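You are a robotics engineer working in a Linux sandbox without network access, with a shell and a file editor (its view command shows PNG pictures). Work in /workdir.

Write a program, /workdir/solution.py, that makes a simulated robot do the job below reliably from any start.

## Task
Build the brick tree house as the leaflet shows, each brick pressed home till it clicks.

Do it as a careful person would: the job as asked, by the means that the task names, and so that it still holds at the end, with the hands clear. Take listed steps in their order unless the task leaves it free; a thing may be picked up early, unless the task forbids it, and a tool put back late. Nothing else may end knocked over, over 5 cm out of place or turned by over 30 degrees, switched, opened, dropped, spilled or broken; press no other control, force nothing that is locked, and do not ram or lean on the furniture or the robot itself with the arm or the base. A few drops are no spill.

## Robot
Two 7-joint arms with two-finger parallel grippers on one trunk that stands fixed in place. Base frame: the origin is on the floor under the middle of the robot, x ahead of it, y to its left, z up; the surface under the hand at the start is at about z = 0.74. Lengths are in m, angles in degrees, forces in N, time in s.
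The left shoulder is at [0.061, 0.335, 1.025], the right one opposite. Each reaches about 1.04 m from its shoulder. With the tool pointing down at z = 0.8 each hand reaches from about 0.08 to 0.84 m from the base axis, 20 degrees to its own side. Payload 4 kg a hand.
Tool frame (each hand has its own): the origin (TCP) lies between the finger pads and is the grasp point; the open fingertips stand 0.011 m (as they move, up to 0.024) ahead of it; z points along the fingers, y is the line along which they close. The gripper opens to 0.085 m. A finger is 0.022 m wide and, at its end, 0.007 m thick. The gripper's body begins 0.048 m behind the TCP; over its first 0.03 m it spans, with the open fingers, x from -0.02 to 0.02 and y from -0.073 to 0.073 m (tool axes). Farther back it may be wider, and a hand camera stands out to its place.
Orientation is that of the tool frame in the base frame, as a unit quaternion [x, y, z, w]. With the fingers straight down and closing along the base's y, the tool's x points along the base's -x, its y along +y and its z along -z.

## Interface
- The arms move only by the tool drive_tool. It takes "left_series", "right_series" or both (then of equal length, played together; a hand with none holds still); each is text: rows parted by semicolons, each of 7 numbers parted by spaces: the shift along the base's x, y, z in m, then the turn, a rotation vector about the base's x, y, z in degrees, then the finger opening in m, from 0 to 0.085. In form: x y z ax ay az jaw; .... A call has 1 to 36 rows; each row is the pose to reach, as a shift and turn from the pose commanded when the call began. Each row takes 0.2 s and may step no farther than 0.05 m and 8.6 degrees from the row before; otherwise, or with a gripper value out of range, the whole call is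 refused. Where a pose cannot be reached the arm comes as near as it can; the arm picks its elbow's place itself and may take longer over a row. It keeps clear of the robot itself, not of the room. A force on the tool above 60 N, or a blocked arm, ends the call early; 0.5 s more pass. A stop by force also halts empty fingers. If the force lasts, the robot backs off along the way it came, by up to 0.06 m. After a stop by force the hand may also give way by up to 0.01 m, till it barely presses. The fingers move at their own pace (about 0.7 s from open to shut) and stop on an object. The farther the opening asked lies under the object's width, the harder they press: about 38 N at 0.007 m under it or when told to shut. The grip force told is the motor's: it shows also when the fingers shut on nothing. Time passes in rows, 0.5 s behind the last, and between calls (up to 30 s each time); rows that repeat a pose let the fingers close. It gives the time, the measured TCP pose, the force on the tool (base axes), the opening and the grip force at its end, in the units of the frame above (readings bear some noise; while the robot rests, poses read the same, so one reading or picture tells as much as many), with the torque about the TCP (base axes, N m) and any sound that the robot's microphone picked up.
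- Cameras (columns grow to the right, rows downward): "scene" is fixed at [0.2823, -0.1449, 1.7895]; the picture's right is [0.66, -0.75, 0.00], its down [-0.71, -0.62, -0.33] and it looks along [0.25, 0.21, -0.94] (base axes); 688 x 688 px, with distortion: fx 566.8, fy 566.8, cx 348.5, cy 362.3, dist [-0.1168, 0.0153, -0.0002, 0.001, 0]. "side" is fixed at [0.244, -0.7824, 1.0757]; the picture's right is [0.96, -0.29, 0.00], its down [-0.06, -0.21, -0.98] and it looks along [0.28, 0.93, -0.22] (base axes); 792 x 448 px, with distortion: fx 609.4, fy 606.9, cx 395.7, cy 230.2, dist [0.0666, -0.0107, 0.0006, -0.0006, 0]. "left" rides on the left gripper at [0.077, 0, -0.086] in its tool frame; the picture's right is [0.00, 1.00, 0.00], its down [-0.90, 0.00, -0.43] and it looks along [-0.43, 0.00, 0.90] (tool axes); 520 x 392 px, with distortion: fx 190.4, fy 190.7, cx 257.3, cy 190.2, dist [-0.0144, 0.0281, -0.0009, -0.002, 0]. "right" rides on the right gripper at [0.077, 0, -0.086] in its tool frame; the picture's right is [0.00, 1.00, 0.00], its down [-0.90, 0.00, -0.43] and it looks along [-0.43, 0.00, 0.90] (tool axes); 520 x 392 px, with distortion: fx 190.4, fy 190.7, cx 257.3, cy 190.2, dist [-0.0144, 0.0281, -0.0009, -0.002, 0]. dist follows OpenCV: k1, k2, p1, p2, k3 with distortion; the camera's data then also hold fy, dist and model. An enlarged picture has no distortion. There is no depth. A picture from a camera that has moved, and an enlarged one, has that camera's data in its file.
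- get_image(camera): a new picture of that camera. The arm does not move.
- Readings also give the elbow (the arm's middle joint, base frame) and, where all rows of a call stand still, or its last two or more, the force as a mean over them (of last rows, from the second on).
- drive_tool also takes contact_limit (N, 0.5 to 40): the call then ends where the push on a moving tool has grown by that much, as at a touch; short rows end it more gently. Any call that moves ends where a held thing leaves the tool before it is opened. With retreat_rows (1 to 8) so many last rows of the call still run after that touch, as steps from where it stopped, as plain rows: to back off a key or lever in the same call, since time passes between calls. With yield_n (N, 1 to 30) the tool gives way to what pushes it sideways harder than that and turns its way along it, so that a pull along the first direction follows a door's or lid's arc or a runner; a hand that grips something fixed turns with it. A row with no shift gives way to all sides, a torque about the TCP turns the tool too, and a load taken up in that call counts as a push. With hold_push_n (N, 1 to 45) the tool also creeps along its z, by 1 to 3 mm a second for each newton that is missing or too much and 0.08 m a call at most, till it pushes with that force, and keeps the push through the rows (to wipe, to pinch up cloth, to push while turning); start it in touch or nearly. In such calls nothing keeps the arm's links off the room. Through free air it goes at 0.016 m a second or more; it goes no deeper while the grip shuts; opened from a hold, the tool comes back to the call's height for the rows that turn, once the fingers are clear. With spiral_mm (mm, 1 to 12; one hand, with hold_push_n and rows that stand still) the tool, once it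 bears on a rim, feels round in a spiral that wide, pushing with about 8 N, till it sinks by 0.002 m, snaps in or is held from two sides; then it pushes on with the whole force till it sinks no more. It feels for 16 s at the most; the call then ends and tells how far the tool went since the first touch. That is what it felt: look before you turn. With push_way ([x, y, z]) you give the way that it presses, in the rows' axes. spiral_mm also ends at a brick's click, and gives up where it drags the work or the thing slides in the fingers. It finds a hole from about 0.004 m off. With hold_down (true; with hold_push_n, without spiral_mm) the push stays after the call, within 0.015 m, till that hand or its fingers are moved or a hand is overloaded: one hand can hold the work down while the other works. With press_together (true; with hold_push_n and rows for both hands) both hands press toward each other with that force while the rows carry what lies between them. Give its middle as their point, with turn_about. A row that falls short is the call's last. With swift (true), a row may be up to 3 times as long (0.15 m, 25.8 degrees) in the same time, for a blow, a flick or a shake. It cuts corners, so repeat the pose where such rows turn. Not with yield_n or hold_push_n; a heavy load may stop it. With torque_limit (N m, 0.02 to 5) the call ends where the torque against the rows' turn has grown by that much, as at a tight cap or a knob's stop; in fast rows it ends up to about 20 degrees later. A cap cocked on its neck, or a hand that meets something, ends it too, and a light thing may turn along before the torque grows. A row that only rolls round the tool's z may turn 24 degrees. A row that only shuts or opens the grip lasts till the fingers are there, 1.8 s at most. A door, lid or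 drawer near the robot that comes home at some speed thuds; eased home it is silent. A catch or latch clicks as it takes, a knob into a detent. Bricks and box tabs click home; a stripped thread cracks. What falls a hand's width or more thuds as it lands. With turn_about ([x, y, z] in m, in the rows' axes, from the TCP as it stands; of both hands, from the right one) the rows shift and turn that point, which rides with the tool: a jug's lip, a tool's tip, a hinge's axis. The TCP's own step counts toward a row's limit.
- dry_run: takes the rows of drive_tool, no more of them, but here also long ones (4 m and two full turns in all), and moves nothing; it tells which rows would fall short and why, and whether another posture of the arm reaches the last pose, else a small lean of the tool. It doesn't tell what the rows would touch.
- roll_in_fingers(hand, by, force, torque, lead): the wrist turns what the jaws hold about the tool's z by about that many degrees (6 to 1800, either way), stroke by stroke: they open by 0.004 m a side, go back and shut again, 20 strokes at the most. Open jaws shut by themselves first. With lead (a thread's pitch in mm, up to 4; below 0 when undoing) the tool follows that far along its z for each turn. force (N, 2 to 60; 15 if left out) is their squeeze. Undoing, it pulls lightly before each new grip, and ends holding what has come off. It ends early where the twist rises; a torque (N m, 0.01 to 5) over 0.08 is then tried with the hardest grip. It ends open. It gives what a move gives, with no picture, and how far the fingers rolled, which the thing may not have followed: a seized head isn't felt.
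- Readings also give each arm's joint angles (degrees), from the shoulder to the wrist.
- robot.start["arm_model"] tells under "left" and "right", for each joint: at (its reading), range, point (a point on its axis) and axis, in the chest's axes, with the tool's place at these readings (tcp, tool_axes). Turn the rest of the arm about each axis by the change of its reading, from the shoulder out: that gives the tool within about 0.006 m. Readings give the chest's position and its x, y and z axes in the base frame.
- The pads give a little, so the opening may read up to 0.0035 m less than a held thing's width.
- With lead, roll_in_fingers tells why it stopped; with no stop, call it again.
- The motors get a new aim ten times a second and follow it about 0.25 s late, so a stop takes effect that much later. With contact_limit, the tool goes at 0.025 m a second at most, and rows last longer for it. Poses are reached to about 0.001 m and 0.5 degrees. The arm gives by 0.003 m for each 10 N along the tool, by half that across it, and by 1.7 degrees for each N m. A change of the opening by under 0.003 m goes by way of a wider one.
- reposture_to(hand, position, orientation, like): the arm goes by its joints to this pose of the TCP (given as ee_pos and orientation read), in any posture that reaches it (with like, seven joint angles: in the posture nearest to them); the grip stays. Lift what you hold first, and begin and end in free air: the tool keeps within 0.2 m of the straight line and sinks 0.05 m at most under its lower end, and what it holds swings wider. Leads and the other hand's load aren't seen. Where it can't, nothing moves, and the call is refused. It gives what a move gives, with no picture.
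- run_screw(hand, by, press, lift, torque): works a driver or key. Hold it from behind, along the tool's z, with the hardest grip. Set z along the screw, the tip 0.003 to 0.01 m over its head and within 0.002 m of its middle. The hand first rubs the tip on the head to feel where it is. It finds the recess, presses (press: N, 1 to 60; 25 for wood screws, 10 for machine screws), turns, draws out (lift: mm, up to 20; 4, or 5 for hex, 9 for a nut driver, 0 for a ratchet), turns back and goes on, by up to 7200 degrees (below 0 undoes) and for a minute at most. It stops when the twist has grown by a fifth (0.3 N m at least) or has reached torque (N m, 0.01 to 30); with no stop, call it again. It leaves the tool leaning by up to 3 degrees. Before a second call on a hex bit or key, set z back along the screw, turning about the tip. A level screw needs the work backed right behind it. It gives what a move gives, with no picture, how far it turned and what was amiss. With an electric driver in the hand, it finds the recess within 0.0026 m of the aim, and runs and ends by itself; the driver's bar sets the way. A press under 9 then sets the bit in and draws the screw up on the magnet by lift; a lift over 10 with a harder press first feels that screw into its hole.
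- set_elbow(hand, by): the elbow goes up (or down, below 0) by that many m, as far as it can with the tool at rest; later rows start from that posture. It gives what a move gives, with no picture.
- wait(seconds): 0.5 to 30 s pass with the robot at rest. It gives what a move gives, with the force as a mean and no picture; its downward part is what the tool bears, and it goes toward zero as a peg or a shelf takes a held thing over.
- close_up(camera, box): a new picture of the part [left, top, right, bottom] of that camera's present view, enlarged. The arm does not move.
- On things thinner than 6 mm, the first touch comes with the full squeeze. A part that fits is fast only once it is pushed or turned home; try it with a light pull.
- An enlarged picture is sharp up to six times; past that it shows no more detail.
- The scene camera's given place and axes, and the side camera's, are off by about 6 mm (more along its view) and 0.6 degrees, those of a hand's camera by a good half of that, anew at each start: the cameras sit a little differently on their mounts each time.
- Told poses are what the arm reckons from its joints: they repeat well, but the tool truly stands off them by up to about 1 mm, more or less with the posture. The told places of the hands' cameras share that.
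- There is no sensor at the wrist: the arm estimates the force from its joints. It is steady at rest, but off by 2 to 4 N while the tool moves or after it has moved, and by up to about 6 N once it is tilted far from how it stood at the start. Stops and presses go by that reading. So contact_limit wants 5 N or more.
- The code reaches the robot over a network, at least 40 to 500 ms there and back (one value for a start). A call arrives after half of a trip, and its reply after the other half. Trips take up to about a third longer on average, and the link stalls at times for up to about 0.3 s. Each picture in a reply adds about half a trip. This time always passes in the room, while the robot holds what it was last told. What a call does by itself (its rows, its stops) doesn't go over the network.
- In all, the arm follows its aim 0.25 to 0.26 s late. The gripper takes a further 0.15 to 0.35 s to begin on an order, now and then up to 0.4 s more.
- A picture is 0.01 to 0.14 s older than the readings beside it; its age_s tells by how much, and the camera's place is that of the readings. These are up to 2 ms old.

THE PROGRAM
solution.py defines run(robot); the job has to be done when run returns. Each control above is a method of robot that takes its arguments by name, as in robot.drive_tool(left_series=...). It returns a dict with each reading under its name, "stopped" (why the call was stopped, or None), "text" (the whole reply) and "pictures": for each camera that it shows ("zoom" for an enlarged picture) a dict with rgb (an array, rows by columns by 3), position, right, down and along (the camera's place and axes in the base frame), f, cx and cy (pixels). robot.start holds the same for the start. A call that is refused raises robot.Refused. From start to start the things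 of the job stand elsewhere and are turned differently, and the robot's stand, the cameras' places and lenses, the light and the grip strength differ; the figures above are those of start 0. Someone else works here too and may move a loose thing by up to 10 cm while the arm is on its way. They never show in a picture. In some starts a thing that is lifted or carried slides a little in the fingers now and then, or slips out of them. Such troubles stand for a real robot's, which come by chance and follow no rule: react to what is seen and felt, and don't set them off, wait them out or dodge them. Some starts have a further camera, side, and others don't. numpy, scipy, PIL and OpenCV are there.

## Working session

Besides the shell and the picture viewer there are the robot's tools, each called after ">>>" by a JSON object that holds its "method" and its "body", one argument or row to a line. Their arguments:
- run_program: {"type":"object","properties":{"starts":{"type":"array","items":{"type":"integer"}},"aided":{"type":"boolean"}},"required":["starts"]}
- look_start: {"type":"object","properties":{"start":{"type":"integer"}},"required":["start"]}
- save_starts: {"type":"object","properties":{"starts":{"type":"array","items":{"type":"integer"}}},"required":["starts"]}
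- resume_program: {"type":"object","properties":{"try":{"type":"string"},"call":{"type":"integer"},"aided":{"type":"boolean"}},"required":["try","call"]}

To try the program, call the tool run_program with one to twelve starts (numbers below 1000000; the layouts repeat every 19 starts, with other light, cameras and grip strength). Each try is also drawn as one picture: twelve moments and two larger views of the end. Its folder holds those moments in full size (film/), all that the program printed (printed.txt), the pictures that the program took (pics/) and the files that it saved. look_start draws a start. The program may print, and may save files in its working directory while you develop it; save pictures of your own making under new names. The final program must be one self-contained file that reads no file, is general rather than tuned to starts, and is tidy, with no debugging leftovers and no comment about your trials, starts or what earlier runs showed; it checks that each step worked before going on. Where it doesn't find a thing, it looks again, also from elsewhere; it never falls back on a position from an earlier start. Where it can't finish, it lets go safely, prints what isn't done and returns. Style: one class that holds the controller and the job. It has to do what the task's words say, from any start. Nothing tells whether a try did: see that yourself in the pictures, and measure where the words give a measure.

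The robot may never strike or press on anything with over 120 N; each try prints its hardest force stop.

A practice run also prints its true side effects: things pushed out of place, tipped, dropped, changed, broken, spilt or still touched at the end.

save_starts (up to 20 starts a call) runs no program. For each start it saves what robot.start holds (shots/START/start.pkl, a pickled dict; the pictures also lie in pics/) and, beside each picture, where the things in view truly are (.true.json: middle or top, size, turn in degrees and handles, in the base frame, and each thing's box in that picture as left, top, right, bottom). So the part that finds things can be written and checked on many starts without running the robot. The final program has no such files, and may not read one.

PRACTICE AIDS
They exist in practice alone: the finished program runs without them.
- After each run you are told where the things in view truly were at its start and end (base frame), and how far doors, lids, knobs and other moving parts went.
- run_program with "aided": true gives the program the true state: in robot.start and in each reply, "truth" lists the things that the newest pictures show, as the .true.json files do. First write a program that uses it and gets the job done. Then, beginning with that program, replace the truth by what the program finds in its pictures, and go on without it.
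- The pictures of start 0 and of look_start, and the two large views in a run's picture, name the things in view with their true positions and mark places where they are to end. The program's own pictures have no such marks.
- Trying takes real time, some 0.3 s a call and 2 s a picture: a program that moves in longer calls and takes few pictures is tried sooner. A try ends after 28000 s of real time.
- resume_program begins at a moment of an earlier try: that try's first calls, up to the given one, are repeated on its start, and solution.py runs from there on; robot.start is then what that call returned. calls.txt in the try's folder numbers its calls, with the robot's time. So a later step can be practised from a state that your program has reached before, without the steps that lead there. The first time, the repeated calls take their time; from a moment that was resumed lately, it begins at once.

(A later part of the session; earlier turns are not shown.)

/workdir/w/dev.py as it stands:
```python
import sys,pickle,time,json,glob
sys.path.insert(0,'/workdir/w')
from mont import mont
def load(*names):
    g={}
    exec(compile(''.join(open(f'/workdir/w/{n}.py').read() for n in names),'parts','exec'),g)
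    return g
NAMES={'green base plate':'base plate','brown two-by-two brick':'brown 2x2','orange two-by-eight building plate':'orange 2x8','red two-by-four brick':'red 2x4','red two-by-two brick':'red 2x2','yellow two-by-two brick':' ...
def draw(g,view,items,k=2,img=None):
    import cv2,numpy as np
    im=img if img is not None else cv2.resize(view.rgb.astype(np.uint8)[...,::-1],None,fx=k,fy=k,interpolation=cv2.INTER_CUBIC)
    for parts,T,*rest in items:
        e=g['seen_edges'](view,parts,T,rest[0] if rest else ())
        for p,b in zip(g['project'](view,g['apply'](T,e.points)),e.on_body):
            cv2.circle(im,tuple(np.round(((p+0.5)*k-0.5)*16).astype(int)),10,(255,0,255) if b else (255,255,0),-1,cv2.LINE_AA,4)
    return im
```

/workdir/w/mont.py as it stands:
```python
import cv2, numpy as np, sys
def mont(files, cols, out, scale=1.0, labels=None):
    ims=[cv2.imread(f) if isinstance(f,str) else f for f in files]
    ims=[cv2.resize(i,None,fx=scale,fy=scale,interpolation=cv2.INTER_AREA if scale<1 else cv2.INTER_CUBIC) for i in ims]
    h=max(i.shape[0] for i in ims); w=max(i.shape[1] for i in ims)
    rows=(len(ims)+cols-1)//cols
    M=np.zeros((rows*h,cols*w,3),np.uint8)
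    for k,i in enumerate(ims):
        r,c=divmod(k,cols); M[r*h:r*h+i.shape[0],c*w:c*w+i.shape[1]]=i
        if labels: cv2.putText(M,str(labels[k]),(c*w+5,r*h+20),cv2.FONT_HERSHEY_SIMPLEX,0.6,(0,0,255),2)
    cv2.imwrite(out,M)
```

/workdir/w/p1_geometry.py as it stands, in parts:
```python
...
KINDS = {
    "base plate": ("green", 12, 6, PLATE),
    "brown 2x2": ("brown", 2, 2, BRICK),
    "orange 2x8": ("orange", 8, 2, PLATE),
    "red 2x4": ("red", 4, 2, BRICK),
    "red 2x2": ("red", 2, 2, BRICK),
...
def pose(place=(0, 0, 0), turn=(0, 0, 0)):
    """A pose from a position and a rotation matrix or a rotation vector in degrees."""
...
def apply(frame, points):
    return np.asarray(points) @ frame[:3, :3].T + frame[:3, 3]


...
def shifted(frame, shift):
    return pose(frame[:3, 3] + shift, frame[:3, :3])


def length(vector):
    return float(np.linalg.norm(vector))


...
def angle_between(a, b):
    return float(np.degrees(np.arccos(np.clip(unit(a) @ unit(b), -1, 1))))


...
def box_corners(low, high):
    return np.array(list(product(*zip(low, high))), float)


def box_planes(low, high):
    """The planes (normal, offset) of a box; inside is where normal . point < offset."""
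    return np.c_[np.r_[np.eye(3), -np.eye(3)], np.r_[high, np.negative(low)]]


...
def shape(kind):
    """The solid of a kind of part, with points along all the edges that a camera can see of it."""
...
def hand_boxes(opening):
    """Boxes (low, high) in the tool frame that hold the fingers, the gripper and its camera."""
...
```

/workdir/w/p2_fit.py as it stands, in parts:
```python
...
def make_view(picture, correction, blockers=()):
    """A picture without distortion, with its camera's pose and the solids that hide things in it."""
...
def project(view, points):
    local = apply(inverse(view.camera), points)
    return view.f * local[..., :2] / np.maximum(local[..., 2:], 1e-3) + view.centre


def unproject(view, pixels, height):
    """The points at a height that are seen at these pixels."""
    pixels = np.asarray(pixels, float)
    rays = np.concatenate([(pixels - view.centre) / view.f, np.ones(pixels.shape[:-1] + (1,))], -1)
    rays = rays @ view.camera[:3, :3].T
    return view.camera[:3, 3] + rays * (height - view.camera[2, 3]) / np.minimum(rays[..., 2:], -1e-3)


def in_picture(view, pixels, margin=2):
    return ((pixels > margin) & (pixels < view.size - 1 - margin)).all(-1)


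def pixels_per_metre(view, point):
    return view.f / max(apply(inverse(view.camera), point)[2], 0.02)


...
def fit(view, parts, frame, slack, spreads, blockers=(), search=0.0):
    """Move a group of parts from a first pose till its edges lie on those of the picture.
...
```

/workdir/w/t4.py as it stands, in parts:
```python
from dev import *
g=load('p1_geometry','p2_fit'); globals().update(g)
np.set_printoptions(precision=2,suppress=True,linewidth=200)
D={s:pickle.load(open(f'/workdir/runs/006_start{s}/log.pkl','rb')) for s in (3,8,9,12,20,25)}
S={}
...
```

```bash
cd /workdir/w; cat > p3_find.py <<'E'


# ---------------------------------------------------------------- finding loose parts

TABLE, BOARD = 0.740, 0.751

# colour: range of hue, of saturation and of brightness beside the table's
COLOURS = {
    "red": ((-25, 11), (0.30, 1.0), (0.15, 9)),
    "brown": ((11, 35), (0.33, 0.76), (0.03, 0.66)),
    "orange": ((13, 30), (0.62, 1.0), (0.55, 9)),
    "yellow": ((31, 52), (0.62, 1.0), (0.35, 9)),
    "light green": ((66, 98), (0.36, 1.0), (0.20, 9)),
    "green": ((104, 175), (0.20, 1.0), (0.08, 9)),
    "blue": ((205, 250), (0.25, 1.0), (0.10, 9)),
}
COARSE = (0.002, 0.002, 0.0015, 0.001, 0.0007, 0.0005, 0.0003, 0.0003)
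FINE = (0.001, 0.0007, 0.0005, 0.0003, 0.0002, 0.0002)


def paint(view, points, grow=0.0):
    """The mask of the outline round some points, grown by so many m."""
    mask = np.zeros(view.size[::-1], np.uint8)
    hull = cv2.convexHull((project(view, points).clip(-4000, 4000) * 16).astype(np.int32))
    cv2.fillConvexPoly(mask, hull, 1, shift=4)
    if grow:
        width = max(1, round(2 * abs(grow) * pixels_per_metre(view, np.mean(points, 0))))
        cv2.polylines(mask, [hull], True, int(grow > 0), width, shift=4)
    return mask > 0


def balanced(view):
    """Hue, saturation and brightness, measured against the pale table top in the picture."""
    rgb = cv2.GaussianBlur(view.rgb, (0, 0), 0.8) + 1
    sample = rgb[::4, ::4][~view.hidden[::4, ::4]]
    ground = np.median(sample[sample.sum(1) >= np.percentile(sample.sum(1), 60)], 0)
    share = sample / ground
    pale = sample[(share.min(1) > 0.75 * share.max(1)) & (share.max(1) > 0.55) & (sample.max(1) < 250)]
    ground = np.median(pale, 0) if len(pale) > 100 else ground
    hsv = cv2.cvtColor((rgb / ground * (1, 0.97, 0.88)).astype(np.float32), cv2.COLOR_RGB2HSV)
    hsv[..., 0] = (hsv[..., 0] + 60) % 360 - 60
    return hsv


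def colour_mask(hsv, colour):
    low, high = np.array(COLOURS[colour]).T
    return ((hsv >= low) & (hsv <= high)).all(-1)


def has_colour(view, kind, frame):
    """Whether the part's place shows its colour. Glare pales it, so the richest pixels count."""
    pixels = view.hsv[paint(view, apply(frame, shape(kind).body), -0.001) & ~view.hidden]
    if len(pixels) < 30:
        return False
    hue, saturation, brightness = np.median(pixels[pixels[:, 1] >= np.percentile(pixels[:, 1], 70)], 0)
    (low, high), _, _ = COLOURS[shape(kind).colour]
    vivid = saturation * brightness > 0.42
    wanted = {"brown": not vivid, "orange": vivid, "yellow": saturation > 0.55}.get(shape(kind).colour, True)
    return bool(low <= hue <= high and saturation > 0.2 and wanted)


@lru_cache(None)
def resting_turns(kind):
    """The ways a part may lie, in families: upright, upside down, on a side, propped on an edge."""
    solid = shape(kind)
    period = 360 if solid.sloped else 90 if solid.half[0] == solid.half[1] else 180
    step = min(11.25, 0.25 / solid.half[0])

    def spun(tip, span, coarser=1.0):
        return [pose(turn=(0, 0, yaw)) @ pose(turn=tip) for yaw in np.arange(0, span, step * coarser)]

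    families = [spun((0, 0, 0), period)]
    if kind == "base plate":
        return families
    families.append(spun((0, 142 if solid.sloped else 180, 0), period))
    if solid.height == BRICK:
        tips = [(90, 0, 0)] + [(0, -90, 0)] * (period != 90) + [(-90, 0, 0)] * solid.sloped
        families += [spun(tip, 360) for tip in tips]
    lean = min(22, 0.55 / solid.half[0])
    families.append([pose(turn=lean * np.array([np.cos(way), np.sin(way), 0])) @ turn
                     for way in np.radians(np.arange(0, 360, 45)) for turn in spun((0, 0, 0), period, 1.4)])
    return families


def lowest(kind, frame):
    return float(apply(frame, shape(kind).outline)[:, 2].min())


def centre_of(part):
    return apply(part.pose, shape(part.kind).centre)


def outline_guesses(view, kind, evidence, pixel):
    """For each way of lying, the poses whose outlines best cover a patch of colour near a pixel.

    evidence is 1 where the picture has the colour, -1 where it has not and 0 where that is unknown.
    """
    solid = shape(kind)
    shrink = min(1.0, 700 / pixels_per_metre(view, unproject(view, pixel, BOARD)))
    border = round(2.4 * solid.half[0] * 700) + 12
    small = cv2.resize(evidence, None, fx=shrink, fy=shrink, interpolation=cv2.INTER_AREA)
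    small = cv2.copyMakeBorder(small, *[2 * border] * 4, cv2.BORDER_CONSTANT, value=0)
    middle = np.round(pixel * shrink).astype(int) + 2 * border
    window = small[middle[1] - border:middle[1] + border + 1, middle[0] - border:middle[0] + border + 1]
    guesses = []
    for family in resting_turns(kind):
        ranked = []
        for turn in family:
            points = apply(turn, solid.outline - solid.centre)
            height = BOARD - 0.003 - points[:, 2].min()
            outline = (project(view, points + unproject(view, pixel, height)) - pixel) * shrink
            half = min(int(np.abs(outline).max()) + 5, border)
            inside, around = np.zeros((2, 2 * half + 1, 2 * half + 1), np.uint8)
            hull = cv2.convexHull(((outline + half) * 16).astype(np.int32))
            cv2.polylines(around, [hull], True, 1, 7, shift=4)
            cv2.fillConvexPoly(inside, hull, 1, shift=4)
            template = np.where(inside, 1, -1.0 * around).astype(np.float32)
            _, value, _, at = cv2.minMaxLoc(cv2.matchTemplate(window, template, cv2.TM_CCORR))
            spot = (middle - border + at + half + 0.5 - 2 * border) / shrink - 0.5
            ranked.append((value / np.abs(template).sum(),
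                           shifted(turn, unproject(view, spot, height) - apply(turn, solid.centre))))
        ranked.sort(key=lambda entry: -entry[0])
        guesses += ranked[:2 + len(family) // 25]
    return [(value, kind, frame) for value, frame in guesses]


def sighting(view, kind, frame, blockers=(), slack=(0.01, 0.01, 0.01, 20, 20, 20), search=0.003):
    """Fit a loose part from a rough pose. Its merit is 0 where it can't be that part."""
    found = fit(view, [(kind, np.eye(4))], frame, slack, COARSE, blockers, search)
    outline = apply(found.pose, shape(kind).outline)
    pixels = project(view, outline)
    seen = in_picture(view, pixels)
    seen[seen] = ~view.hidden[tuple(pixels[seen].astype(int).T[::-1])]
    possible = TABLE - 0.010 < outline[:, 2].min() < BOARD + 0.16 and has_colour(view, kind, found.pose)
    return SimpleNamespace(kind=kind, pose=found.pose, merit=found.score * possible, seen=seen.mean(),
                           distance=length(outline.mean(0) - view.camera[:3, 3]))


def solids_of(parts):
    return [(shape(part.kind).planes, part.pose, 0.0003) for part in parts]


def recognise(view, known=(), colours=tuple(COLOURS)):
    """The loose parts in a picture, other than the known ones."""
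    found = []
    masks = {colour: colour_mask(view.hsv, colour) & ~view.hidden for colour in COLOURS}
    covered = view.hidden.copy()
    for part in known:
        covered |= paint(view, apply(part.pose, shape(part.kind).outline), 0.0015)
    for colour in colours:
        kinds = [kind for kind in KINDS if KINDS[kind][0] == colour]
        others = np.any([mask for name, mask in masks.items() if name != colour], 0)
        tried = np.zeros_like(covered)
        while True:
            mask = (masks[colour] & ~covered).astype(np.uint8)
            mask = cv2.morphologyEx(cv2.morphologyEx(mask, cv2.MORPH_OPEN, np.ones((2, 2))), cv2.MORPH_CLOSE, np.ones((7, 7)))
            _, labels, stats, middles = cv2.connectedComponentsWithStats(mask & ~tried)
            if len(stats) < 2:
                break
            largest = 1 + stats[1:, cv2.CC_STAT_AREA].argmax()
            place = unproject(view, middles[largest], BOARD)
            area = stats[largest, cv2.CC_STAT_AREA] / pixels_per_metre(view, place) ** 2
            if stats[largest, cv2.CC_STAT_AREA] < 150:
                break
            patch = labels == largest
            evidence = np.where(mask, 1, np.where(covered | others, 0, -1)).astype(np.float32)
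            guesses = [guess for kind in kinds if 0.2 < area / (4 * shape(kind).half[:2].prod()) < 6
                       and length(place - view.camera[:3, 3]) < 0.8
                       for guess in outline_guesses(view, kind, evidence, middles[largest])]
            best, top = None, max([value for value, _, _ in guesses], default=0)
            for value, kind, frame in guesses:
                if value > max(0.25, top - 0.2):
                    part = sighting(view, kind, frame, solids_of([*known, *found]))
                    inside = paint(view, apply(part.pose, shape(kind).outline))
                    around = paint(view, apply(part.pose, shape(kind).outline), 0.005) & ~inside
                    part.merit *= 1 - np.mean(evidence[around] > 0) if around.any() else 0
                    part.mask = inside
                    if (inside & patch).sum() > 100 and (best is None or part.merit > best.merit):
                        best = part
            if best is not None and best.merit > 0.3:
                found.append(best)
                covered |= cv2.dilate(best.mask.astype(np.uint8), np.ones((5, 5))) > 0
            else:
                tried |= patch
    return found
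E
cat > t5.py <<'E'
from dev import *
g=load('p1_geometry','p2_fit','p3_find'); globals().update(g)
np.set_printoptions(precision=2,suppress=True,linewidth=200)
def mk(e):
    v=make_view(e['pic'],np.eye(4),[(box_planes(*b),e['tool'],-0.003) for b in hand_boxes(e['jaw'])[:8]])
    v.hidden=np.any([paint(v,apply(e['tool'],box_corners(*b)),0.004) for b in hand_boxes(e['jaw'])[:8]],0); v.hsv=balanced(v); return v
def judge(p,truth):
    so=shape(p.kind); c=apply(p.pose,(0,0,(so.height+STUD_HEIGHT)/2)); t=min(truth,key=lambda t:length(c-t['centre']))
    tilt=angle_between(p.pose[:3,2],(0,0,1)); yaw=np.degrees(np.arctan2(p.pose[1,0],p.pose[0,0]))
    per=360 if so.sloped else 90 if so.half[0]==so.half[1] else 180
    dy=(yaw-t['yaw']+per/2)%per-per/2
    ok=NAMES[t['name']]==p.kind and length(c-t['centre'])<0.012 and abs(tilt-t['tilt'])<7 and (abs(dy)<6 or t['tilt']>60)
    return ok,t,c,tilt,dy
if __name__=='__main__':
  G=[];ims=[];t0=time.time();n=0
  for f in sys.argv[1:]:
    d=pickle.load(open(f+'/log.pkl','rb')); s=f.split('start')[-1]
    for i,e in enumerate(d['log']):
        if e['tag']=='pads': continue
        v=mk(e); P=recognise(v); n+=1; hit=[];bad=False
        for p in P:
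            ok,t,c,tilt,dy=judge(p,d['truth'])
            if ok: G.append((p.merit,p.seen)); hit.append(t)
            elif p.seen>0.75 and p.merit>0.4: bad=True; print(s,i,'WRONG',p.kind,'merit %.2f seen %.2f low %.3f tilt %.0f dy %.0f'%(p.merit,p.seen,lowest(p.kind,p.pose),tilt,dy),c,NAMES[t['name']],t['tilt'],'%.3f'%length(c-t['centre']))
        for t in d['truth']:
            px=project(v,apply(pose(t['centre'],(0,0,t['yaw'])),box_corners(-np.array(t['size'])/2,np.array(t['size'])/2)))
            if t not in hit and in_picture(v,px).all() and not v.hidden[tuple(px.astype(int).T[::-1])].any(): print(s,i,'MISSED',NAMES[t['name']],t['centre'],t['tilt']); bad=True
        if bad:
            im=draw(g,v,[([(p.kind,np.eye(4))],p.pose) for p in P],k=1); cv2.putText(im,f'{s} {i}',(5,20),0,0.7,(0,0,255),2); ims.append(im)
  G=np.array(G); print(len(G),'good; merit pct',np.percentile(G[G[:,1]>0.75,0],[0,2,10,50,90]),'s/pic',(time.time()-t0)/n)
  if ims: mont(ims[:12],4,'m1.png',0.9)
E
python3 t5.py ../runs/006_start*
```

```text
12 2 WRONG orange 2x8 merit 0.64 seen 1.00 low 0.738 tilt 16 dy 1 [ 0.72 -0.16  0.75] orange 2x8 0 0.007
12 2 MISSED orange 2x8 [0.718, -0.155, 0.756] 0
12 4 WRONG brown 2x2 merit 0.66 seen 1.00 low 0.741 tilt 178 dy 0 [0.63 0.16 0.75] brown 2x2 0 0.010
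12 4 MISSED brown 2x2 [0.632, 0.16, 0.763] 0
12 5 MISSED base plate [0.843, 0.024, 0.755] 6
12 6 WRONG brown 2x2 merit 0.68 seen 1.00 low 0.744 tilt 13 dy 0 [0.49 0.44 0.76] brown 2x2 0 0.005
12 6 MISSED brown 2x2 [0.492, 0.448, 0.763] 0
12 7 WRONG green 2x2 merit 0.46 seen 1.00 low 0.748 tilt 1 dy -0 [0.8  0.54 0.76] green 2x6 0 0.032
12 7 WRONG blue slope merit 0.54 seen 1.00 low 0.739 tilt 133 dy 121 [0.89 0.55 0.75] green 2x6 0 0.095
12 9 WRONG blue slope merit 0.44 seen 1.00 low 0.752 tilt 140 dy -26 [0.92 0.22 0.76] brown 2x2 0 0.154
20 2 WRONG orange 2x8 merit 0.60 seen 1.00 low 0.738 tilt 11 dy 0 [ 0.62 -0.27  0.75] orange 2x8 0 0.010
20 2 MISSED orange 2x8 [0.617, -0.264, 0.756] 0
20 3 WRONG orange 2x8 merit 0.60 seen 0.95 low 0.736 tilt 13 dy -0 [ 0.62 -0.27  0.75] orange 2x8 0 0.011
20 4 WRONG red 2x4 merit 0.42 seen 1.00 low 0.752 tilt 17 dy 0 [ 0.48 -0.03  0.77] red 2x4 17 0.014
20 4 WRONG brown 2x2 merit 0.50 seen 1.00 low 0.746 tilt 86 dy -1 [0.46 0.11 0.76] brown 2x2 0 0.012
20 4 MISSED red 2x4 [0.477, -0.036, 0.761] 17
20 4 MISSED brown 2x2 [0.461, 0.115, 0.752] 0
20 5 WRONG red 2x2 merit 0.71 seen 1.00 low 0.740 tilt 0 dy -1 [ 0.77 -0.07  0.75] red 2x2 0 0.013
20 5 WRONG blue slope merit 0.80 seen 1.00 low 0.740 tilt 1 dy -0 [ 0.69 -0.17  0.75] blue slope 0 0.013
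20 5 MISSED red 2x2 [0.765, -0.064, 0.763] 0
20 5 MISSED blue slope [0.684, -0.16, 0.763] 0
20 8 WRONG yellow 2x2 merit 0.68 seen 0.77 low 0.742 tilt 2 dy 0 [0.72 0.35 0.75] yellow 2x2 0 0.012
20 9 WRONG blue slope merit 0.46 seen 1.00 low 0.756 tilt 128 dy 106 [0.93 0.21 0.77] brown 2x2 0 0.100
20 12 WRONG brown 2x2 merit 0.54 seen 0.84 low 0.738 tilt 8 dy 1 [0.45 0.12 0.75] brown 2x2 0 0.006
20 14 WRONG green 2x6 merit 0.47 seen 0.88 low 0.747 tilt 167 dy 15 [0.89 0.2  0.76] brown 2x2 0 0.060
20 14 MISSED brown 2x2 [0.829, 0.206, 0.763] 0
20 15 WRONG base plate merit 0.61 seen 0.81 low 0.749 tilt 1 dy 0 [0.53 0.25 0.76] base plate 0 0.015
20 15 WRONG green 2x6 merit 0.61 seen 0.93 low 0.739 tilt 1 dy -90 [0.62 0.26 0.75] base plate 0 0.082
25 6 WRONG blue slope merit 0.71 seen 0.88 low 0.747 tilt 131 dy 157 [0.72 0.63 0.76] blue slope 0 0.008
25 6 MISSED brown 2x2 [0.563, 0.409, 0.763] 0
25 7 WRONG blue slope merit 0.43 seen 1.00 low 0.744 tilt 140 dy 24 [0.88 0.54 0.75] brown 2x2 0 0.149
25 15 WRONG brown 2x2 merit 0.45 seen 1.00 low 0.739 tilt 160 dy 6 [0.48 0.47 0.76] brown 2x2 24 0.006
25 15 MISSED brown 2x2 [0.476, 0.461, 0.76] 24
3 2 WRONG red 2x2 merit 0.55 seen 0.96 low 0.747 tilt 96 dy -0 [ 0.47 -0.06  0.77] red 2x2 21 0.013
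3 2 WRONG light green 2x4 merit 0.69 seen 0.91 low 0.746 tilt 8 dy 1 [ 0.52 -0.05  0.76] light green 2x4 0 0.003
3 4 WRONG green 2x6 merit 0.45 seen 0.97 low 0.745 tilt 92 dy 12 [0.65 0.14 0.79] base plate 0 0.096
3 5 WRONG green 2x6 merit 0.49 seen 0.91 low 0.740 tilt 0 dy -90 [0.68 0.15 0.75] base plate 0 0.082
3 5 WRONG green 2x2 merit 0.43 seen 0.96 low 0.744 tilt 1 dy 1 [0.7  0.18 0.76] base plate 0 0.072
3 6 WRONG brown 2x2 merit 0.43 seen 1.00 low 0.737 tilt 79 dy -27 [0.46 0.56 0.76] brown 2x2 90 0.003
3 6 WRONG yellow 2x2 merit 0.71 seen 1.00 low 0.738 tilt 2 dy 0 [0.64 0.53 0.75] yellow 2x2 0 0.015
3 6 MISSED brown 2x2 [0.46, 0.556, 0.756] 90
3 6 MISSED brown 2x2 [0.559, 0.397, 0.763] 0
3 6 MISSED yellow 2x2 [0.635, 0.52, 0.763] 0
3 7 WRONG yellow 2x2 merit 0.70 seen 1.00 low 0.738 tilt 2 dy 0 [0.64 0.53 0.75] yellow 2x2 0 0.014
3 7 MISSED yellow 2x2 [0.635, 0.52, 0.763] 0
3 9 WRONG brown 2x2 merit 0.71 seen 1.00 low 0.742 tilt 4 dy 1 [0.74 0.41 0.76] brown 2x2 0 0.012
3 9 WRONG blue slope merit 0.70 seen 1.00 low 0.741 tilt 1 dy 1 [0.77 0.48 0.75] blue slope 0 0.016
3 9 WRONG blue slope merit 0.46 seen 1.00 low 0.748 tilt 140 dy 157 [0.9  0.26 0.76] red 2x4 0 0.132
3 9 MISSED brown 2x2 [0.734, 0.401, 0.763] 0
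3 11 WRONG red 2x2 merit 0.49 seen 1.00 low 0.742 tilt 14 dy -2 [ 0.46 -0.06  0.76] red 2x2 21 0.004
3 11 MISSED red 2x2 [0.466, -0.057, 0.757] 21
3 12 WRONG base plate merit 0.51 seen 0.79 low 0.747 tilt 1 dy 0 [0.65 0.25 0.75] base plate 0 0.020
3 12 WRONG green 2x2 merit 0.47 seen 1.00 low 0.740 tilt 90 dy -1 [0.65 0.15 0.76] base plate 0 0.083
3 13 MISSED brown 2x2 [0.559, 0.397, 0.763] 0
8 4 WRONG base plate merit 0.54 seen 0.81 low 0.749 tilt 1 dy -0 [0.65 0.16 0.76] base plate 0 0.017
8 7 WRONG blue slope merit 0.44 seen 1.00 low 0.758 tilt 136 dy 68 [0.87 0.52 0.77] blue slope 0 0.173
8 8 WRONG brown 2x2 merit 0.42 seen 1.00 low 0.731 tilt 95 dy 5 [0.47 0.34 0.75] brown 2x2 21 0.010
8 8 WRONG yellow 2x2 merit 0.42 seen 1.00 low 0.741 tilt 170 dy 0 [0.48 0.25 0.75] yellow 2x2 21 0.006
8 8 WRONG green 2x2 merit 0.76 seen 1.00 low 0.739 tilt 3 dy -1 [0.67 0.26 0.75] green 2x2 0 0.012
8 8 MISSED brown 2x2 [0.472, 0.34, 0.759] 21
8 8 MISSED yellow 2x2 [0.472, 0.25, 0.759] 21
8 8 MISSED green 2x2 [0.668, 0.253, 0.763] 0
8 9 WRONG blue slope merit 0.72 seen 1.00 low 0.739 tilt 2 dy -1 [0.7  0.54 0.75] blue slope 0 0.014
8 9 WRONG blue slope merit 0.42 seen 1.00 low 0.750 tilt 31 dy 83 [0.92 0.21 0.77] brown 2x2 0 0.092
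8 14 WRONG yellow 2x2 merit 0.44 seen 1.00 low 0.744 tilt 93 dy 5 [0.47 0.25 0.76] yellow 2x2 21 0.004
8 14 MISSED yellow 2x2 [0.472, 0.25, 0.759] 21
8 15 WRONG brown 2x2 merit 0.77 seen 1.00 low 0.731 tilt 159 dy 4 [0.47 0.34 0.75] brown 2x2 21 0.012
8 15 MISSED brown 2x2 [0.472, 0.34, 0.759] 21
9 2 WRONG blue slope merit 0.69 seen 1.00 low 0.744 tilt 8 dy 1 [ 0.63 -0.27  0.76] blue slope 0 0.006
9 2 MISSED blue slope [0.628, -0.269, 0.763] 0
9 4 WRONG red 2x2 merit 0.59 seen 1.00 low 0.741 tilt 18 dy 2 [0.56 0.04 0.76] red 2x2 0 0.005
9 4 MISSED red 2x2 [0.562, 0.044, 0.763] 0
9 5 WRONG red 2x2 merit 0.62 seen 1.00 low 0.740 tilt 17 dy 2 [0.56 0.04 0.76] red 2x2 0 0.006
9 5 MISSED red 2x2 [0.562, 0.044, 0.763] 0
9 7 WRONG blue slope merit 0.41 seen 1.00 low 0.745 tilt 27 dy 134 [0.88 0.51 0.76] blue slope 0 0.073
9 9 WRONG green 2x2 merit 0.48 seen 0.91 low 0.745 tilt 2 dy 0 [0.68 0.52 0.76] green 2x6 0 0.035
9 9 WRONG blue slope merit 0.61 seen 1.00 low 0.750 tilt 128 dy 101 [0.92 0.19 0.76] brown 2x2 0 0.133
9 13 WRONG red 2x2 merit 0.64 seen 0.80 low 0.746 tilt 1 dy -0 [0.73 0.21 0.76] red 2x4 0 0.015
217 good; merit pct [0.51 0.58 0.63 0.73 0.8 ] s/pic 1.6690902238668397
```

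```bash
cd /workdir; ls; ls w; wc -l w/*.py
```

```text
pics
runs
shots
solution.py
start0
w
base.py
collect.py
dev.py
exp3.py
geo.pkl
leaf.py
leaf2.py
leaflet.png
m1.png
m2.png
mont.py
p1_geometry.py
p2_fit.py
p3_find.py
p4_arm.py
t1.py
t2.py
t3.py
t4.py
t5.py
   48 w/base.py
   45 w/collect.py
   16 w/dev.py
   27 w/exp3.py
   25 w/leaf.py
   19 w/leaf2.py
   11 w/mont.py
  179 w/p1_geometry.py
  169 w/p2_fit.py
  185 w/p3_find.py
   44 w/p4_arm.py
   20 w/t1.py
   17 w/t2.py
    8 w/t3.py
   23 w/t4.py
   31 w/t5.py
  867 total
```

```bash
cd /workdir/w; cat p1_geometry.py p2_fit.py
```

```text
"""Build the brick tree house of the leaflet with two arms and their hand cameras.

Poses are 4 x 4 matrices. A part's own frame has its origin in the middle of its underside,
x along its length (a slope falls toward +x) and z along its studs.
"""
from functools import lru_cache
from itertools import product
from types import SimpleNamespace

import cv2
import numpy as np
from scipy.optimize import least_squares
from scipy.spatial.transform import Rotation

# ---------------------------------------------------------------- the bricks and the leaflet

PITCH, PLAY = 0.016, 0.0004
BRICK, PLATE, SLOPE_LIP = 0.0192, 0.0064, 0.0066
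STUD_HEIGHT, STUD_RADIUS, STUD_BORE = 0.0042, 0.0046, 0.0029
WALL, TUBE_RADII = 0.0029, (0.0049, 0.0065)

# kind: colour, studs along, studs across, height
KINDS = {
    "base plate": ("green", 12, 6, PLATE),
    "brown 2x2": ("brown", 2, 2, BRICK),
    "orange 2x8": ("orange", 8, 2, PLATE),
    "red 2x4": ("red", 4, 2, BRICK),
    "red 2x2": ("red", 2, 2, BRICK),
    "yellow 2x2": ("yellow", 2, 2, BRICK),
    "blue slope": ("blue", 2, 2, BRICK),
    "green 2x6": ("green", 6, 2, BRICK),
    "light green 2x4": ("light green", 4, 2, BRICK),
    "green 2x2": ("green", 2, 2, BRICK),
}

# The leaflet's steps 2 to 10. All parts stand on the base plate's two middle rows.
# kind, first stud column (of 0 to 11), bricks beneath, plates beneath, turn
LEAFLET = [
    ("brown 2x2", 2, 0, 1, 0), ("brown 2x2", 8, 0, 1, 0),
    ("brown 2x2", 2, 1, 1, 0), ("brown 2x2", 8, 1, 1, 0),
    ("orange 2x8", 2, 2, 1, 0),
    ("red 2x4", 2, 2, 2, 0), ("brown 2x2", 8, 2, 2, 0),
    ("yellow 2x2", 2, 3, 2, 0), ("red 2x2", 4, 3, 2, 0), ("brown 2x2", 8, 3, 2, 0),
    ("blue slope", 2, 4, 2, 180), ("blue slope", 4, 4, 2, 0),
    ("green 2x6", 6, 4, 2, 0),
    ("light green 2x4", 7, 5, 2, 0),
    ("green 2x2", 8, 6, 2, 0),
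]


# ---------------------------------------------------------------- poses and shapes

def pose(place=(0, 0, 0), turn=(0, 0, 0)):
    """A pose from a position and a rotation matrix or a rotation vector in degrees."""
    result = np.eye(4)
    turn = np.asarray(turn, float)
    result[:3, :3] = turn if turn.ndim == 2 else Rotation.from_rotvec(turn, degrees=True).as_matrix()
    result[:3, 3] = place
    return result


def inverse(frame):
    return pose(-frame[:3, :3].T @ frame[:3, 3], frame[:3, :3].T)


def apply(frame, points):
    return np.asarray(points) @ frame[:3, :3].T + frame[:3, 3]


def turn_of(frame):
    return Rotation.from_matrix(frame[:3, :3]).as_rotvec(degrees=True)


def shifted(frame, shift):
    return pose(frame[:3, 3] + shift, frame[:3, :3])


def length(vector):
    return float(np.linalg.norm(vector))


def unit(vectors):
    vectors = np.asarray(vectors, float)
    return vectors / np.maximum(np.linalg.norm(vectors, axis=-1, keepdims=True), 1e-12)


def angle_between(a, b):
    return float(np.degrees(np.arccos(np.clip(unit(a) @ unit(b), -1, 1))))


def wrapped(degrees):
    return (degrees + 180) % 360 - 180


def box_corners(low, high):
    return np.array(list(product(*zip(low, high))), float)


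def box_planes(low, high):
    """The planes (normal, offset) of a box; inside is where normal . point < offset."""
    return np.c_[np.r_[np.eye(3), -np.eye(3)], np.r_[high, np.negative(low)]]


@lru_cache(None)
def shape(kind):
    """The solid of a kind of part, with points along all the edges that a camera can see of it."""
    colour, columns, rows, height = KINDS[kind]
    x, y = (columns * PITCH - PLAY) / 2, (rows * PITCH - PLAY) / 2
    sloped = kind == "blue slope"
    profile = [(-x, 0), (x, 0)] + ([(x, SLOPE_LIP), (0, height)] if sloped else [(x, height)]) + [(-x, height)]
    profile = np.array([(a, 0, b) for a, b in profile])
    studs = np.array([((i - (columns - 1) / 2) * PITCH, (j - (rows - 1) / 2) * PITCH)
                      for i in range(1 if sloped else columns) for j in range(rows)])
    up, across = np.array([0, 0, 1.0]), np.array([0, 1.0, 0])
    samples = []

    def line(a, b, first, second, role):
        count = max(2, round(length(b - a) / 0.002))
        for share in (np.arange(count) + 0.5) / count:
            samples.append(np.r_[a + share * (b - a), unit(b - a), first, second, role])

    def circle(centre, radius, face, role, walled=False):
        for angle in np.radians(np.arange(15, 360, 30)):
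            out = np.array([np.cos(angle), np.sin(angle), 0])
            samples.append(np.r_[centre + radius * out, np.cross(up, out), face, out if walled else face, role])

    normals = unit(np.cross(across, np.roll(profile, -1, 0) - profile))
    for i, corner in enumerate(profile):
        line(corner - y * across, corner + y * across, normals[i - 1], normals[i], 0)
        for side in (-across, across):
            line(corner + y * side, profile[(i + 1) % len(profile)] + y * side, normals[i], side, 0)
    for stud in studs:
        circle(np.r_[stud, height + STUD_HEIGHT], STUD_RADIUS, up, 1, walled=True)
        circle(np.r_[stud, height + STUD_HEIGHT], STUD_BORE, up, 1)
        circle(np.r_[stud, height], STUD_RADIUS, up, 2, walled=True)
    if rows == 2:
        rim = np.array([(-1, -1, 0), (1, -1, 0), (1, 1, 0), (-1, 1, 0)]) * (x - WALL, y - WALL, 0)
        for i in range(4):
            line(rim[i - 1], rim[i], -up, -up, 1)
        for i, radius in product(range(columns - 1), TUBE_RADII):
            circle(np.array([(i + 1 - columns / 2) * PITCH, 0, 0]), radius, -up, 1)
    samples = np.array(samples)
    body = np.r_[profile - y * across, profile + y * across]
    tops = samples[(samples[:, 12] == 1) & (samples[:, 2] > height) & (samples[:, 11] == 0), :3]
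    return SimpleNamespace(
        colour=colour, half=np.array([x, y, height / 2]), height=height, sloped=sloped, studs=studs,
        centre=np.array([0, 0, height / 2]), body=body, outline=np.r_[body, tops],
        planes=np.r_[np.c_[normals, (normals * profile).sum(1)], [(0, 1, 0, y), (0, -1, 0, y)]],
        points=samples[:, :3], tangents=samples[:, 3:6], faces=(samples[:, 6:9], samples[:, 9:12]),
        on_body=samples[:, 12] == 0, concave=samples[:, 12] == 2)


def slot(step):
    """Where a step of the leaflet puts its part, in the base plate's frame."""
    kind, column, bricks, plates, turn = LEAFLET[step]
    return pose(((column + KINDS[kind][1] / 2 - 6) * PITCH, 0, bricks * BRICK + plates * PLATE), (0, 0, turn))


def assembly(steps):
    """The base plate and the parts of so many steps, as (kind, pose in the base plate's frame)."""
    return [("base plate", np.eye(4))] + [(LEAFLET[i][0], slot(i)) for i in range(steps)]


def fingertip(opening):
    """How far the fingertips stand ahead of the TCP; they swing on links as they close."""
    return 0.024 - 0.057 + np.sqrt(0.057 ** 2 - (opening / 2 - 0.0063) ** 2)


def hand_boxes(opening):
    """Boxes (low, high) in the tool frame that hold the fingers, the gripper and its camera."""
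    tip, half = fingertip(opening), opening / 2
    finger = [((-0.011, half, tip - 0.004), (0.011, half + 0.007, tip)),
              ((-0.011, half, tip - 0.038), (0.011, half + 0.013, tip - 0.004)),
              ((-0.018, half - 0.002, tip - 0.056), (0.018, half + 0.029, tip - 0.038)),
              ((-0.020, 0.0, -0.095), (0.020, max(0.062, half + 0.031), tip - 0.056))]
    mirrored = [((a[0], -b[1], a[2]), (b[0], -a[1], b[2])) for a, b in finger]
    return finger + mirrored + [((-0.056, -0.045, -0.200), (0.040, 0.045, -0.080)),
                                ((0.040, -0.016, -0.135), (0.098, 0.016, -0.080)),
                                ((0.040, -0.050, -0.200), (0.085, 0.050, -0.135))]


# ---------------------------------------------------------------- fitting shapes to pictures

def make_view(picture, correction, blockers=()):
    """A picture without distortion, with its camera's pose and the solids that hide things in it."""
    rgb = picture["rgb"].astype(np.float32)
    told = pose(picture["position"], np.c_[picture["right"], picture["down"], picture["along"]])
    told[:3, :3] = Rotation.from_matrix(told[:3, :3]).as_matrix()
    return SimpleNamespace(rgb=rgb, told=told, camera=told @ correction, f=picture["f"],
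                           centre=np.array([picture["cx"], picture["cy"]]), size=np.array(rgb.shape[1::-1]),
                           blockers=list(blockers), blurred={})


def project(view, points):
    local = apply(inverse(view.camera), points)
    return view.f * local[..., :2] / np.maximum(local[..., 2:], 1e-3) + view.centre


def unproject(view, pixels, height):
    """The points at a height that are seen at these pixels."""
    pixels = np.asarray(pixels, float)
    rays = np.concatenate([(pixels - view.centre) / view.f, np.ones(pixels.shape[:-1] + (1,))], -1)
    rays = rays @ view.camera[:3, :3].T
    return view.camera[:3, 3] + rays * (height - view.camera[2, 3]) / np.minimum(rays[..., 2:], -1e-3)


def in_picture(view, pixels, margin=2):
    return ((pixels > margin) & (pixels < view.size - 1 - margin)).all(-1)


def pixels_per_metre(view, point):
    return view.f / max(apply(inverse(view.camera), point)[2], 0.02)


def behind_solid(eye, points, planes, shrink):
    """Which of the points are hidden from the eye by a convex solid."""
    room = planes[:, 3] - shrink - planes[:, :3] @ eye
    rate = (points - eye) @ planes[:, :3].T
    share = room / np.where(np.abs(rate) < 1e-12, 1e-12, rate)
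    enter = np.where(rate < 0, share, 0).max(1)
    return enter < np.where(rate >= 0, share, 1).min(1).clip(max=1)


def behind_studs(eye, points, solid):
    """Which of the points (in a part's frame, as the eye) are hidden by its studs."""
    rays = eye - points
    rise = np.where(np.abs(rays[:, 2]) < 1e-9, 1e-9, rays[:, 2])
    span = np.sort([(solid.height + z - points[:, 2]) / rise for z in (0, STUD_HEIGHT - 0.0002)], 0).clip(0, 1)
    to_stud = solid.studs[None] - points[:, None, :2]
    nearest = (to_stud * rays[:, None, :2]).sum(2) / (rays[:, :2] ** 2).sum(1)[:, None].clip(1e-12)
    nearest = nearest.clip(span[0][:, None], span[1][:, None])
    miss = ((to_stud - nearest[..., None] * rays[:, None, :2]) ** 2).sum(2).min(1)
    return (span[1] > span[0]) & (miss < (STUD_RADIUS - 0.0003) ** 2)


def seen_edges(view, parts, frame, blockers=()):
    """The edge points of a group of parts that the camera sees, in the group's frame."""
    eye = apply(inverse(frame), view.camera[:3, 3])
    found = []
    for kind, place in parts:
        solid, local_eye = shape(kind), apply(inverse(place), eye)
        rays = unit(local_eye - solid.points)
        first, second = ((rays * normals).sum(1) for normals in solid.faces)
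        keep = np.where(solid.concave, np.minimum(first, second) > 0.15, np.maximum(first, second) > 0.03)
        rim = keep & solid.on_body if len(solid.studs) > 16 else keep.copy()
        keep[rim] = ~behind_studs(local_eye, solid.points[rim], solid)
        found.append(np.c_[apply(place, solid.points[keep]), solid.tangents[keep] @ place[:3, :3].T,
                           solid.on_body[keep]])
    found = np.concatenate(found)
    found = found[in_picture(view, project(view, apply(frame, found[:, :3])))]
    solids = [(shape(kind).planes, frame @ place, 0.0003) for kind, place in parts]
    for planes, place, shrink in solids + list(blockers) + view.blockers:
        back = inverse(place)
        found = found[~behind_solid(apply(back, view.camera[:3, 3]), apply(back @ frame, found[:, :3]), planes, shrink)]
    return SimpleNamespace(points=found[:, :3], tangents=found[:, 3:6], on_body=found[:, 6] > 0)


def edge_pixels(view, edges, frame):
    """Where edge points fall in the picture, and the edges' normals there."""
    pixels = project(view, apply(frame, edges.points))
    along = unit(project(view, apply(frame, edges.points + 1e-4 * edges.tangents)) - pixels)
    return pixels, along[:, ::-1] * (1, -1)


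def edge_profiles(view, pixels, normals, reach, step):
    """The strength of colour change across each edge point, at offsets up to reach."""
    if step not in view.blurred:
        view.blurred[step] = cv2.GaussianBlur(16 * np.sqrt(view.rgb + 8), (0, 0), 0.75 * step)
    count = int(np.ceil(reach / step)) + 2
    offsets = np.arange(-count, count + 1) * step
    grid = (pixels[:, None] + normals[:, None] * offsets[None, :, None]).astype(np.float32)
    sideways = (normals[:, None, ::-1] * (step, -step)).astype(np.float32)
    values = sum(cv2.remap(view.blurred[step], grid + k * sideways, None, cv2.INTER_LINEAR,
                           borderMode=cv2.BORDER_REPLICATE) for k in (-1, 0, 1)) / 3
    return offsets[1:-1], np.linalg.norm(values[:, 2:] - values[:, :-2], axis=2)


def edge_matches(view, pixels, normals, spread):
    """For each edge point the offset of the likeliest edge in the picture, and that edge's weight."""
    step = max(1, int(spread / 2))
    offsets, strength = edge_profiles(view, pixels, normals, 2.5 * spread, step)
    before, here, after = strength[:, :-2], strength[:, 1:-1], strength[:, 2:]
    exact = offsets[1:-1] + step * 0.5 * (after - before) / np.maximum(2 * here - before - after, 1e-6)
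    weight = ((here >= before) & (here > after)) * here ** 2 / (here ** 2 + 100)
    best = (weight * np.sqrt(here) * np.exp(-0.5 * (exact / spread).clip(-9, 9) ** 2)).argmax(1)
    rows = np.arange(len(pixels))
    return np.where(weight[rows, best] > 0, exact[rows, best], 0), weight[rows, best]


def best_shift(view, edges, frame, reach):
    """Slide a pose across the line of sight, by up to reach, to where its edges lie on the picture's."""
    scale = pixels_per_metre(view, frame[:3, 3])
    step = max(1, round(0.0006 * scale))
    image = cv2.GaussianBlur(16 * np.sqrt(view.rgb + 8), (0, 0), 0.9 * step)
    slopes = [cv2.Sobel(image, cv2.CV_32F, *order, scale=step / 4) for order in ((1, 0), (0, 1))]
    pixels, normals = edge_pixels(view, edges, frame)
    pick = slice(None, None, max(1, len(pixels) // 500))
    pixels, normals, weight = pixels[pick], normals[pick], np.where(edges.on_body[pick], 1, 0.5)
    span = np.arange(-round(reach * scale / step), round(reach * scale / step) + 1) * step
    shifts = np.array(list(product(span, span)))
    grid = (pixels[:, None] + shifts[None]).astype(np.float32)
    change = sum(cv2.remap(slope, grid, None, cv2.INTER_NEAREST) * normals[:, k, None, None]
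                 for k, slope in enumerate(slopes))
    strength = np.linalg.norm(change, axis=2)
    shift = shifts[(weight @ (strength / (strength + 25))).argmax()]
    return shifted(frame, view.camera[:3, :2] @ shift / scale)


def fit(view, parts, frame, slack, spreads, blockers=(), search=0.0):
    """Move a group of parts from a first pose till its edges lie on those of the picture.

    slack tells how far the first pose may be off along (m) and about (degrees) its own axes;
    spreads are the shrinking distances (m) within which an edge is looked for.
    """
    first, stiffness = frame, np.diag(1 / np.r_[slack[:3], np.radians(slack[3:])] ** 2)
    result = SimpleNamespace(pose=frame, score=0.0, count=0)
    edges = seen_edges(view, parts, frame, blockers)
    if len(edges.points) < 20:
        return result
    if search:
        frame = best_shift(view, edges, frame, search)
    scale = pixels_per_metre(view, apply(frame, edges.points.mean(0)))
    for index, spread in enumerate(spreads):
        if index == len(spreads) // 2 or index == len(spreads) - 1:
            edges = seen_edges(view, parts, frame, blockers)
            if len(edges.points) < 20:
                return result
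        spread = max(spread * scale, 0.7)
        pixels, normals = edge_pixels(view, edges, frame)
        offsets, weight = edge_matches(view, pixels, normals, spread)
        weight = weight * np.where(edges.on_body, 1, 0.4)
        to_camera = inverse(view.camera) @ frame
        local = apply(to_camera, edges.points)
        pull = np.c_[normals, -(normals * local[:, :2]).sum(1) / local[:, 2]] * view.f / local[:, 2:]
        pull = pull @ to_camera[:3, :3]
        jacobian = np.c_[pull, np.cross(edges.points, pull)]
        so_far = inverse(first) @ frame
        so_far, move = np.r_[so_far[:3, 3], np.radians(turn_of(so_far))], np.zeros(6)
        for _ in range(4):
            robust = weight / (1 + ((offsets - jacobian @ move) / (0.6 * spread)) ** 2) / (1.5 * spread) ** 2
            move = np.linalg.solve((jacobian.T * robust) @ jacobian + stiffness,
                                   jacobian.T @ (robust * offsets) - stiffness @ so_far)
        frame = frame @ pose(move[:3], np.degrees(move[3:]))
    tolerance = max(0.0003 * scale, 0.6)
    offsets, weight = edge_matches(view, *edge_pixels(view, edges, frame), tolerance)
    merit = weight * np.exp(-0.5 * (offsets / tolerance) ** 2)
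    score = np.average(merit, weights=np.where(edges.on_body, 1, 0.4))
    return SimpleNamespace(pose=frame, score=float(score), count=len(merit))
```

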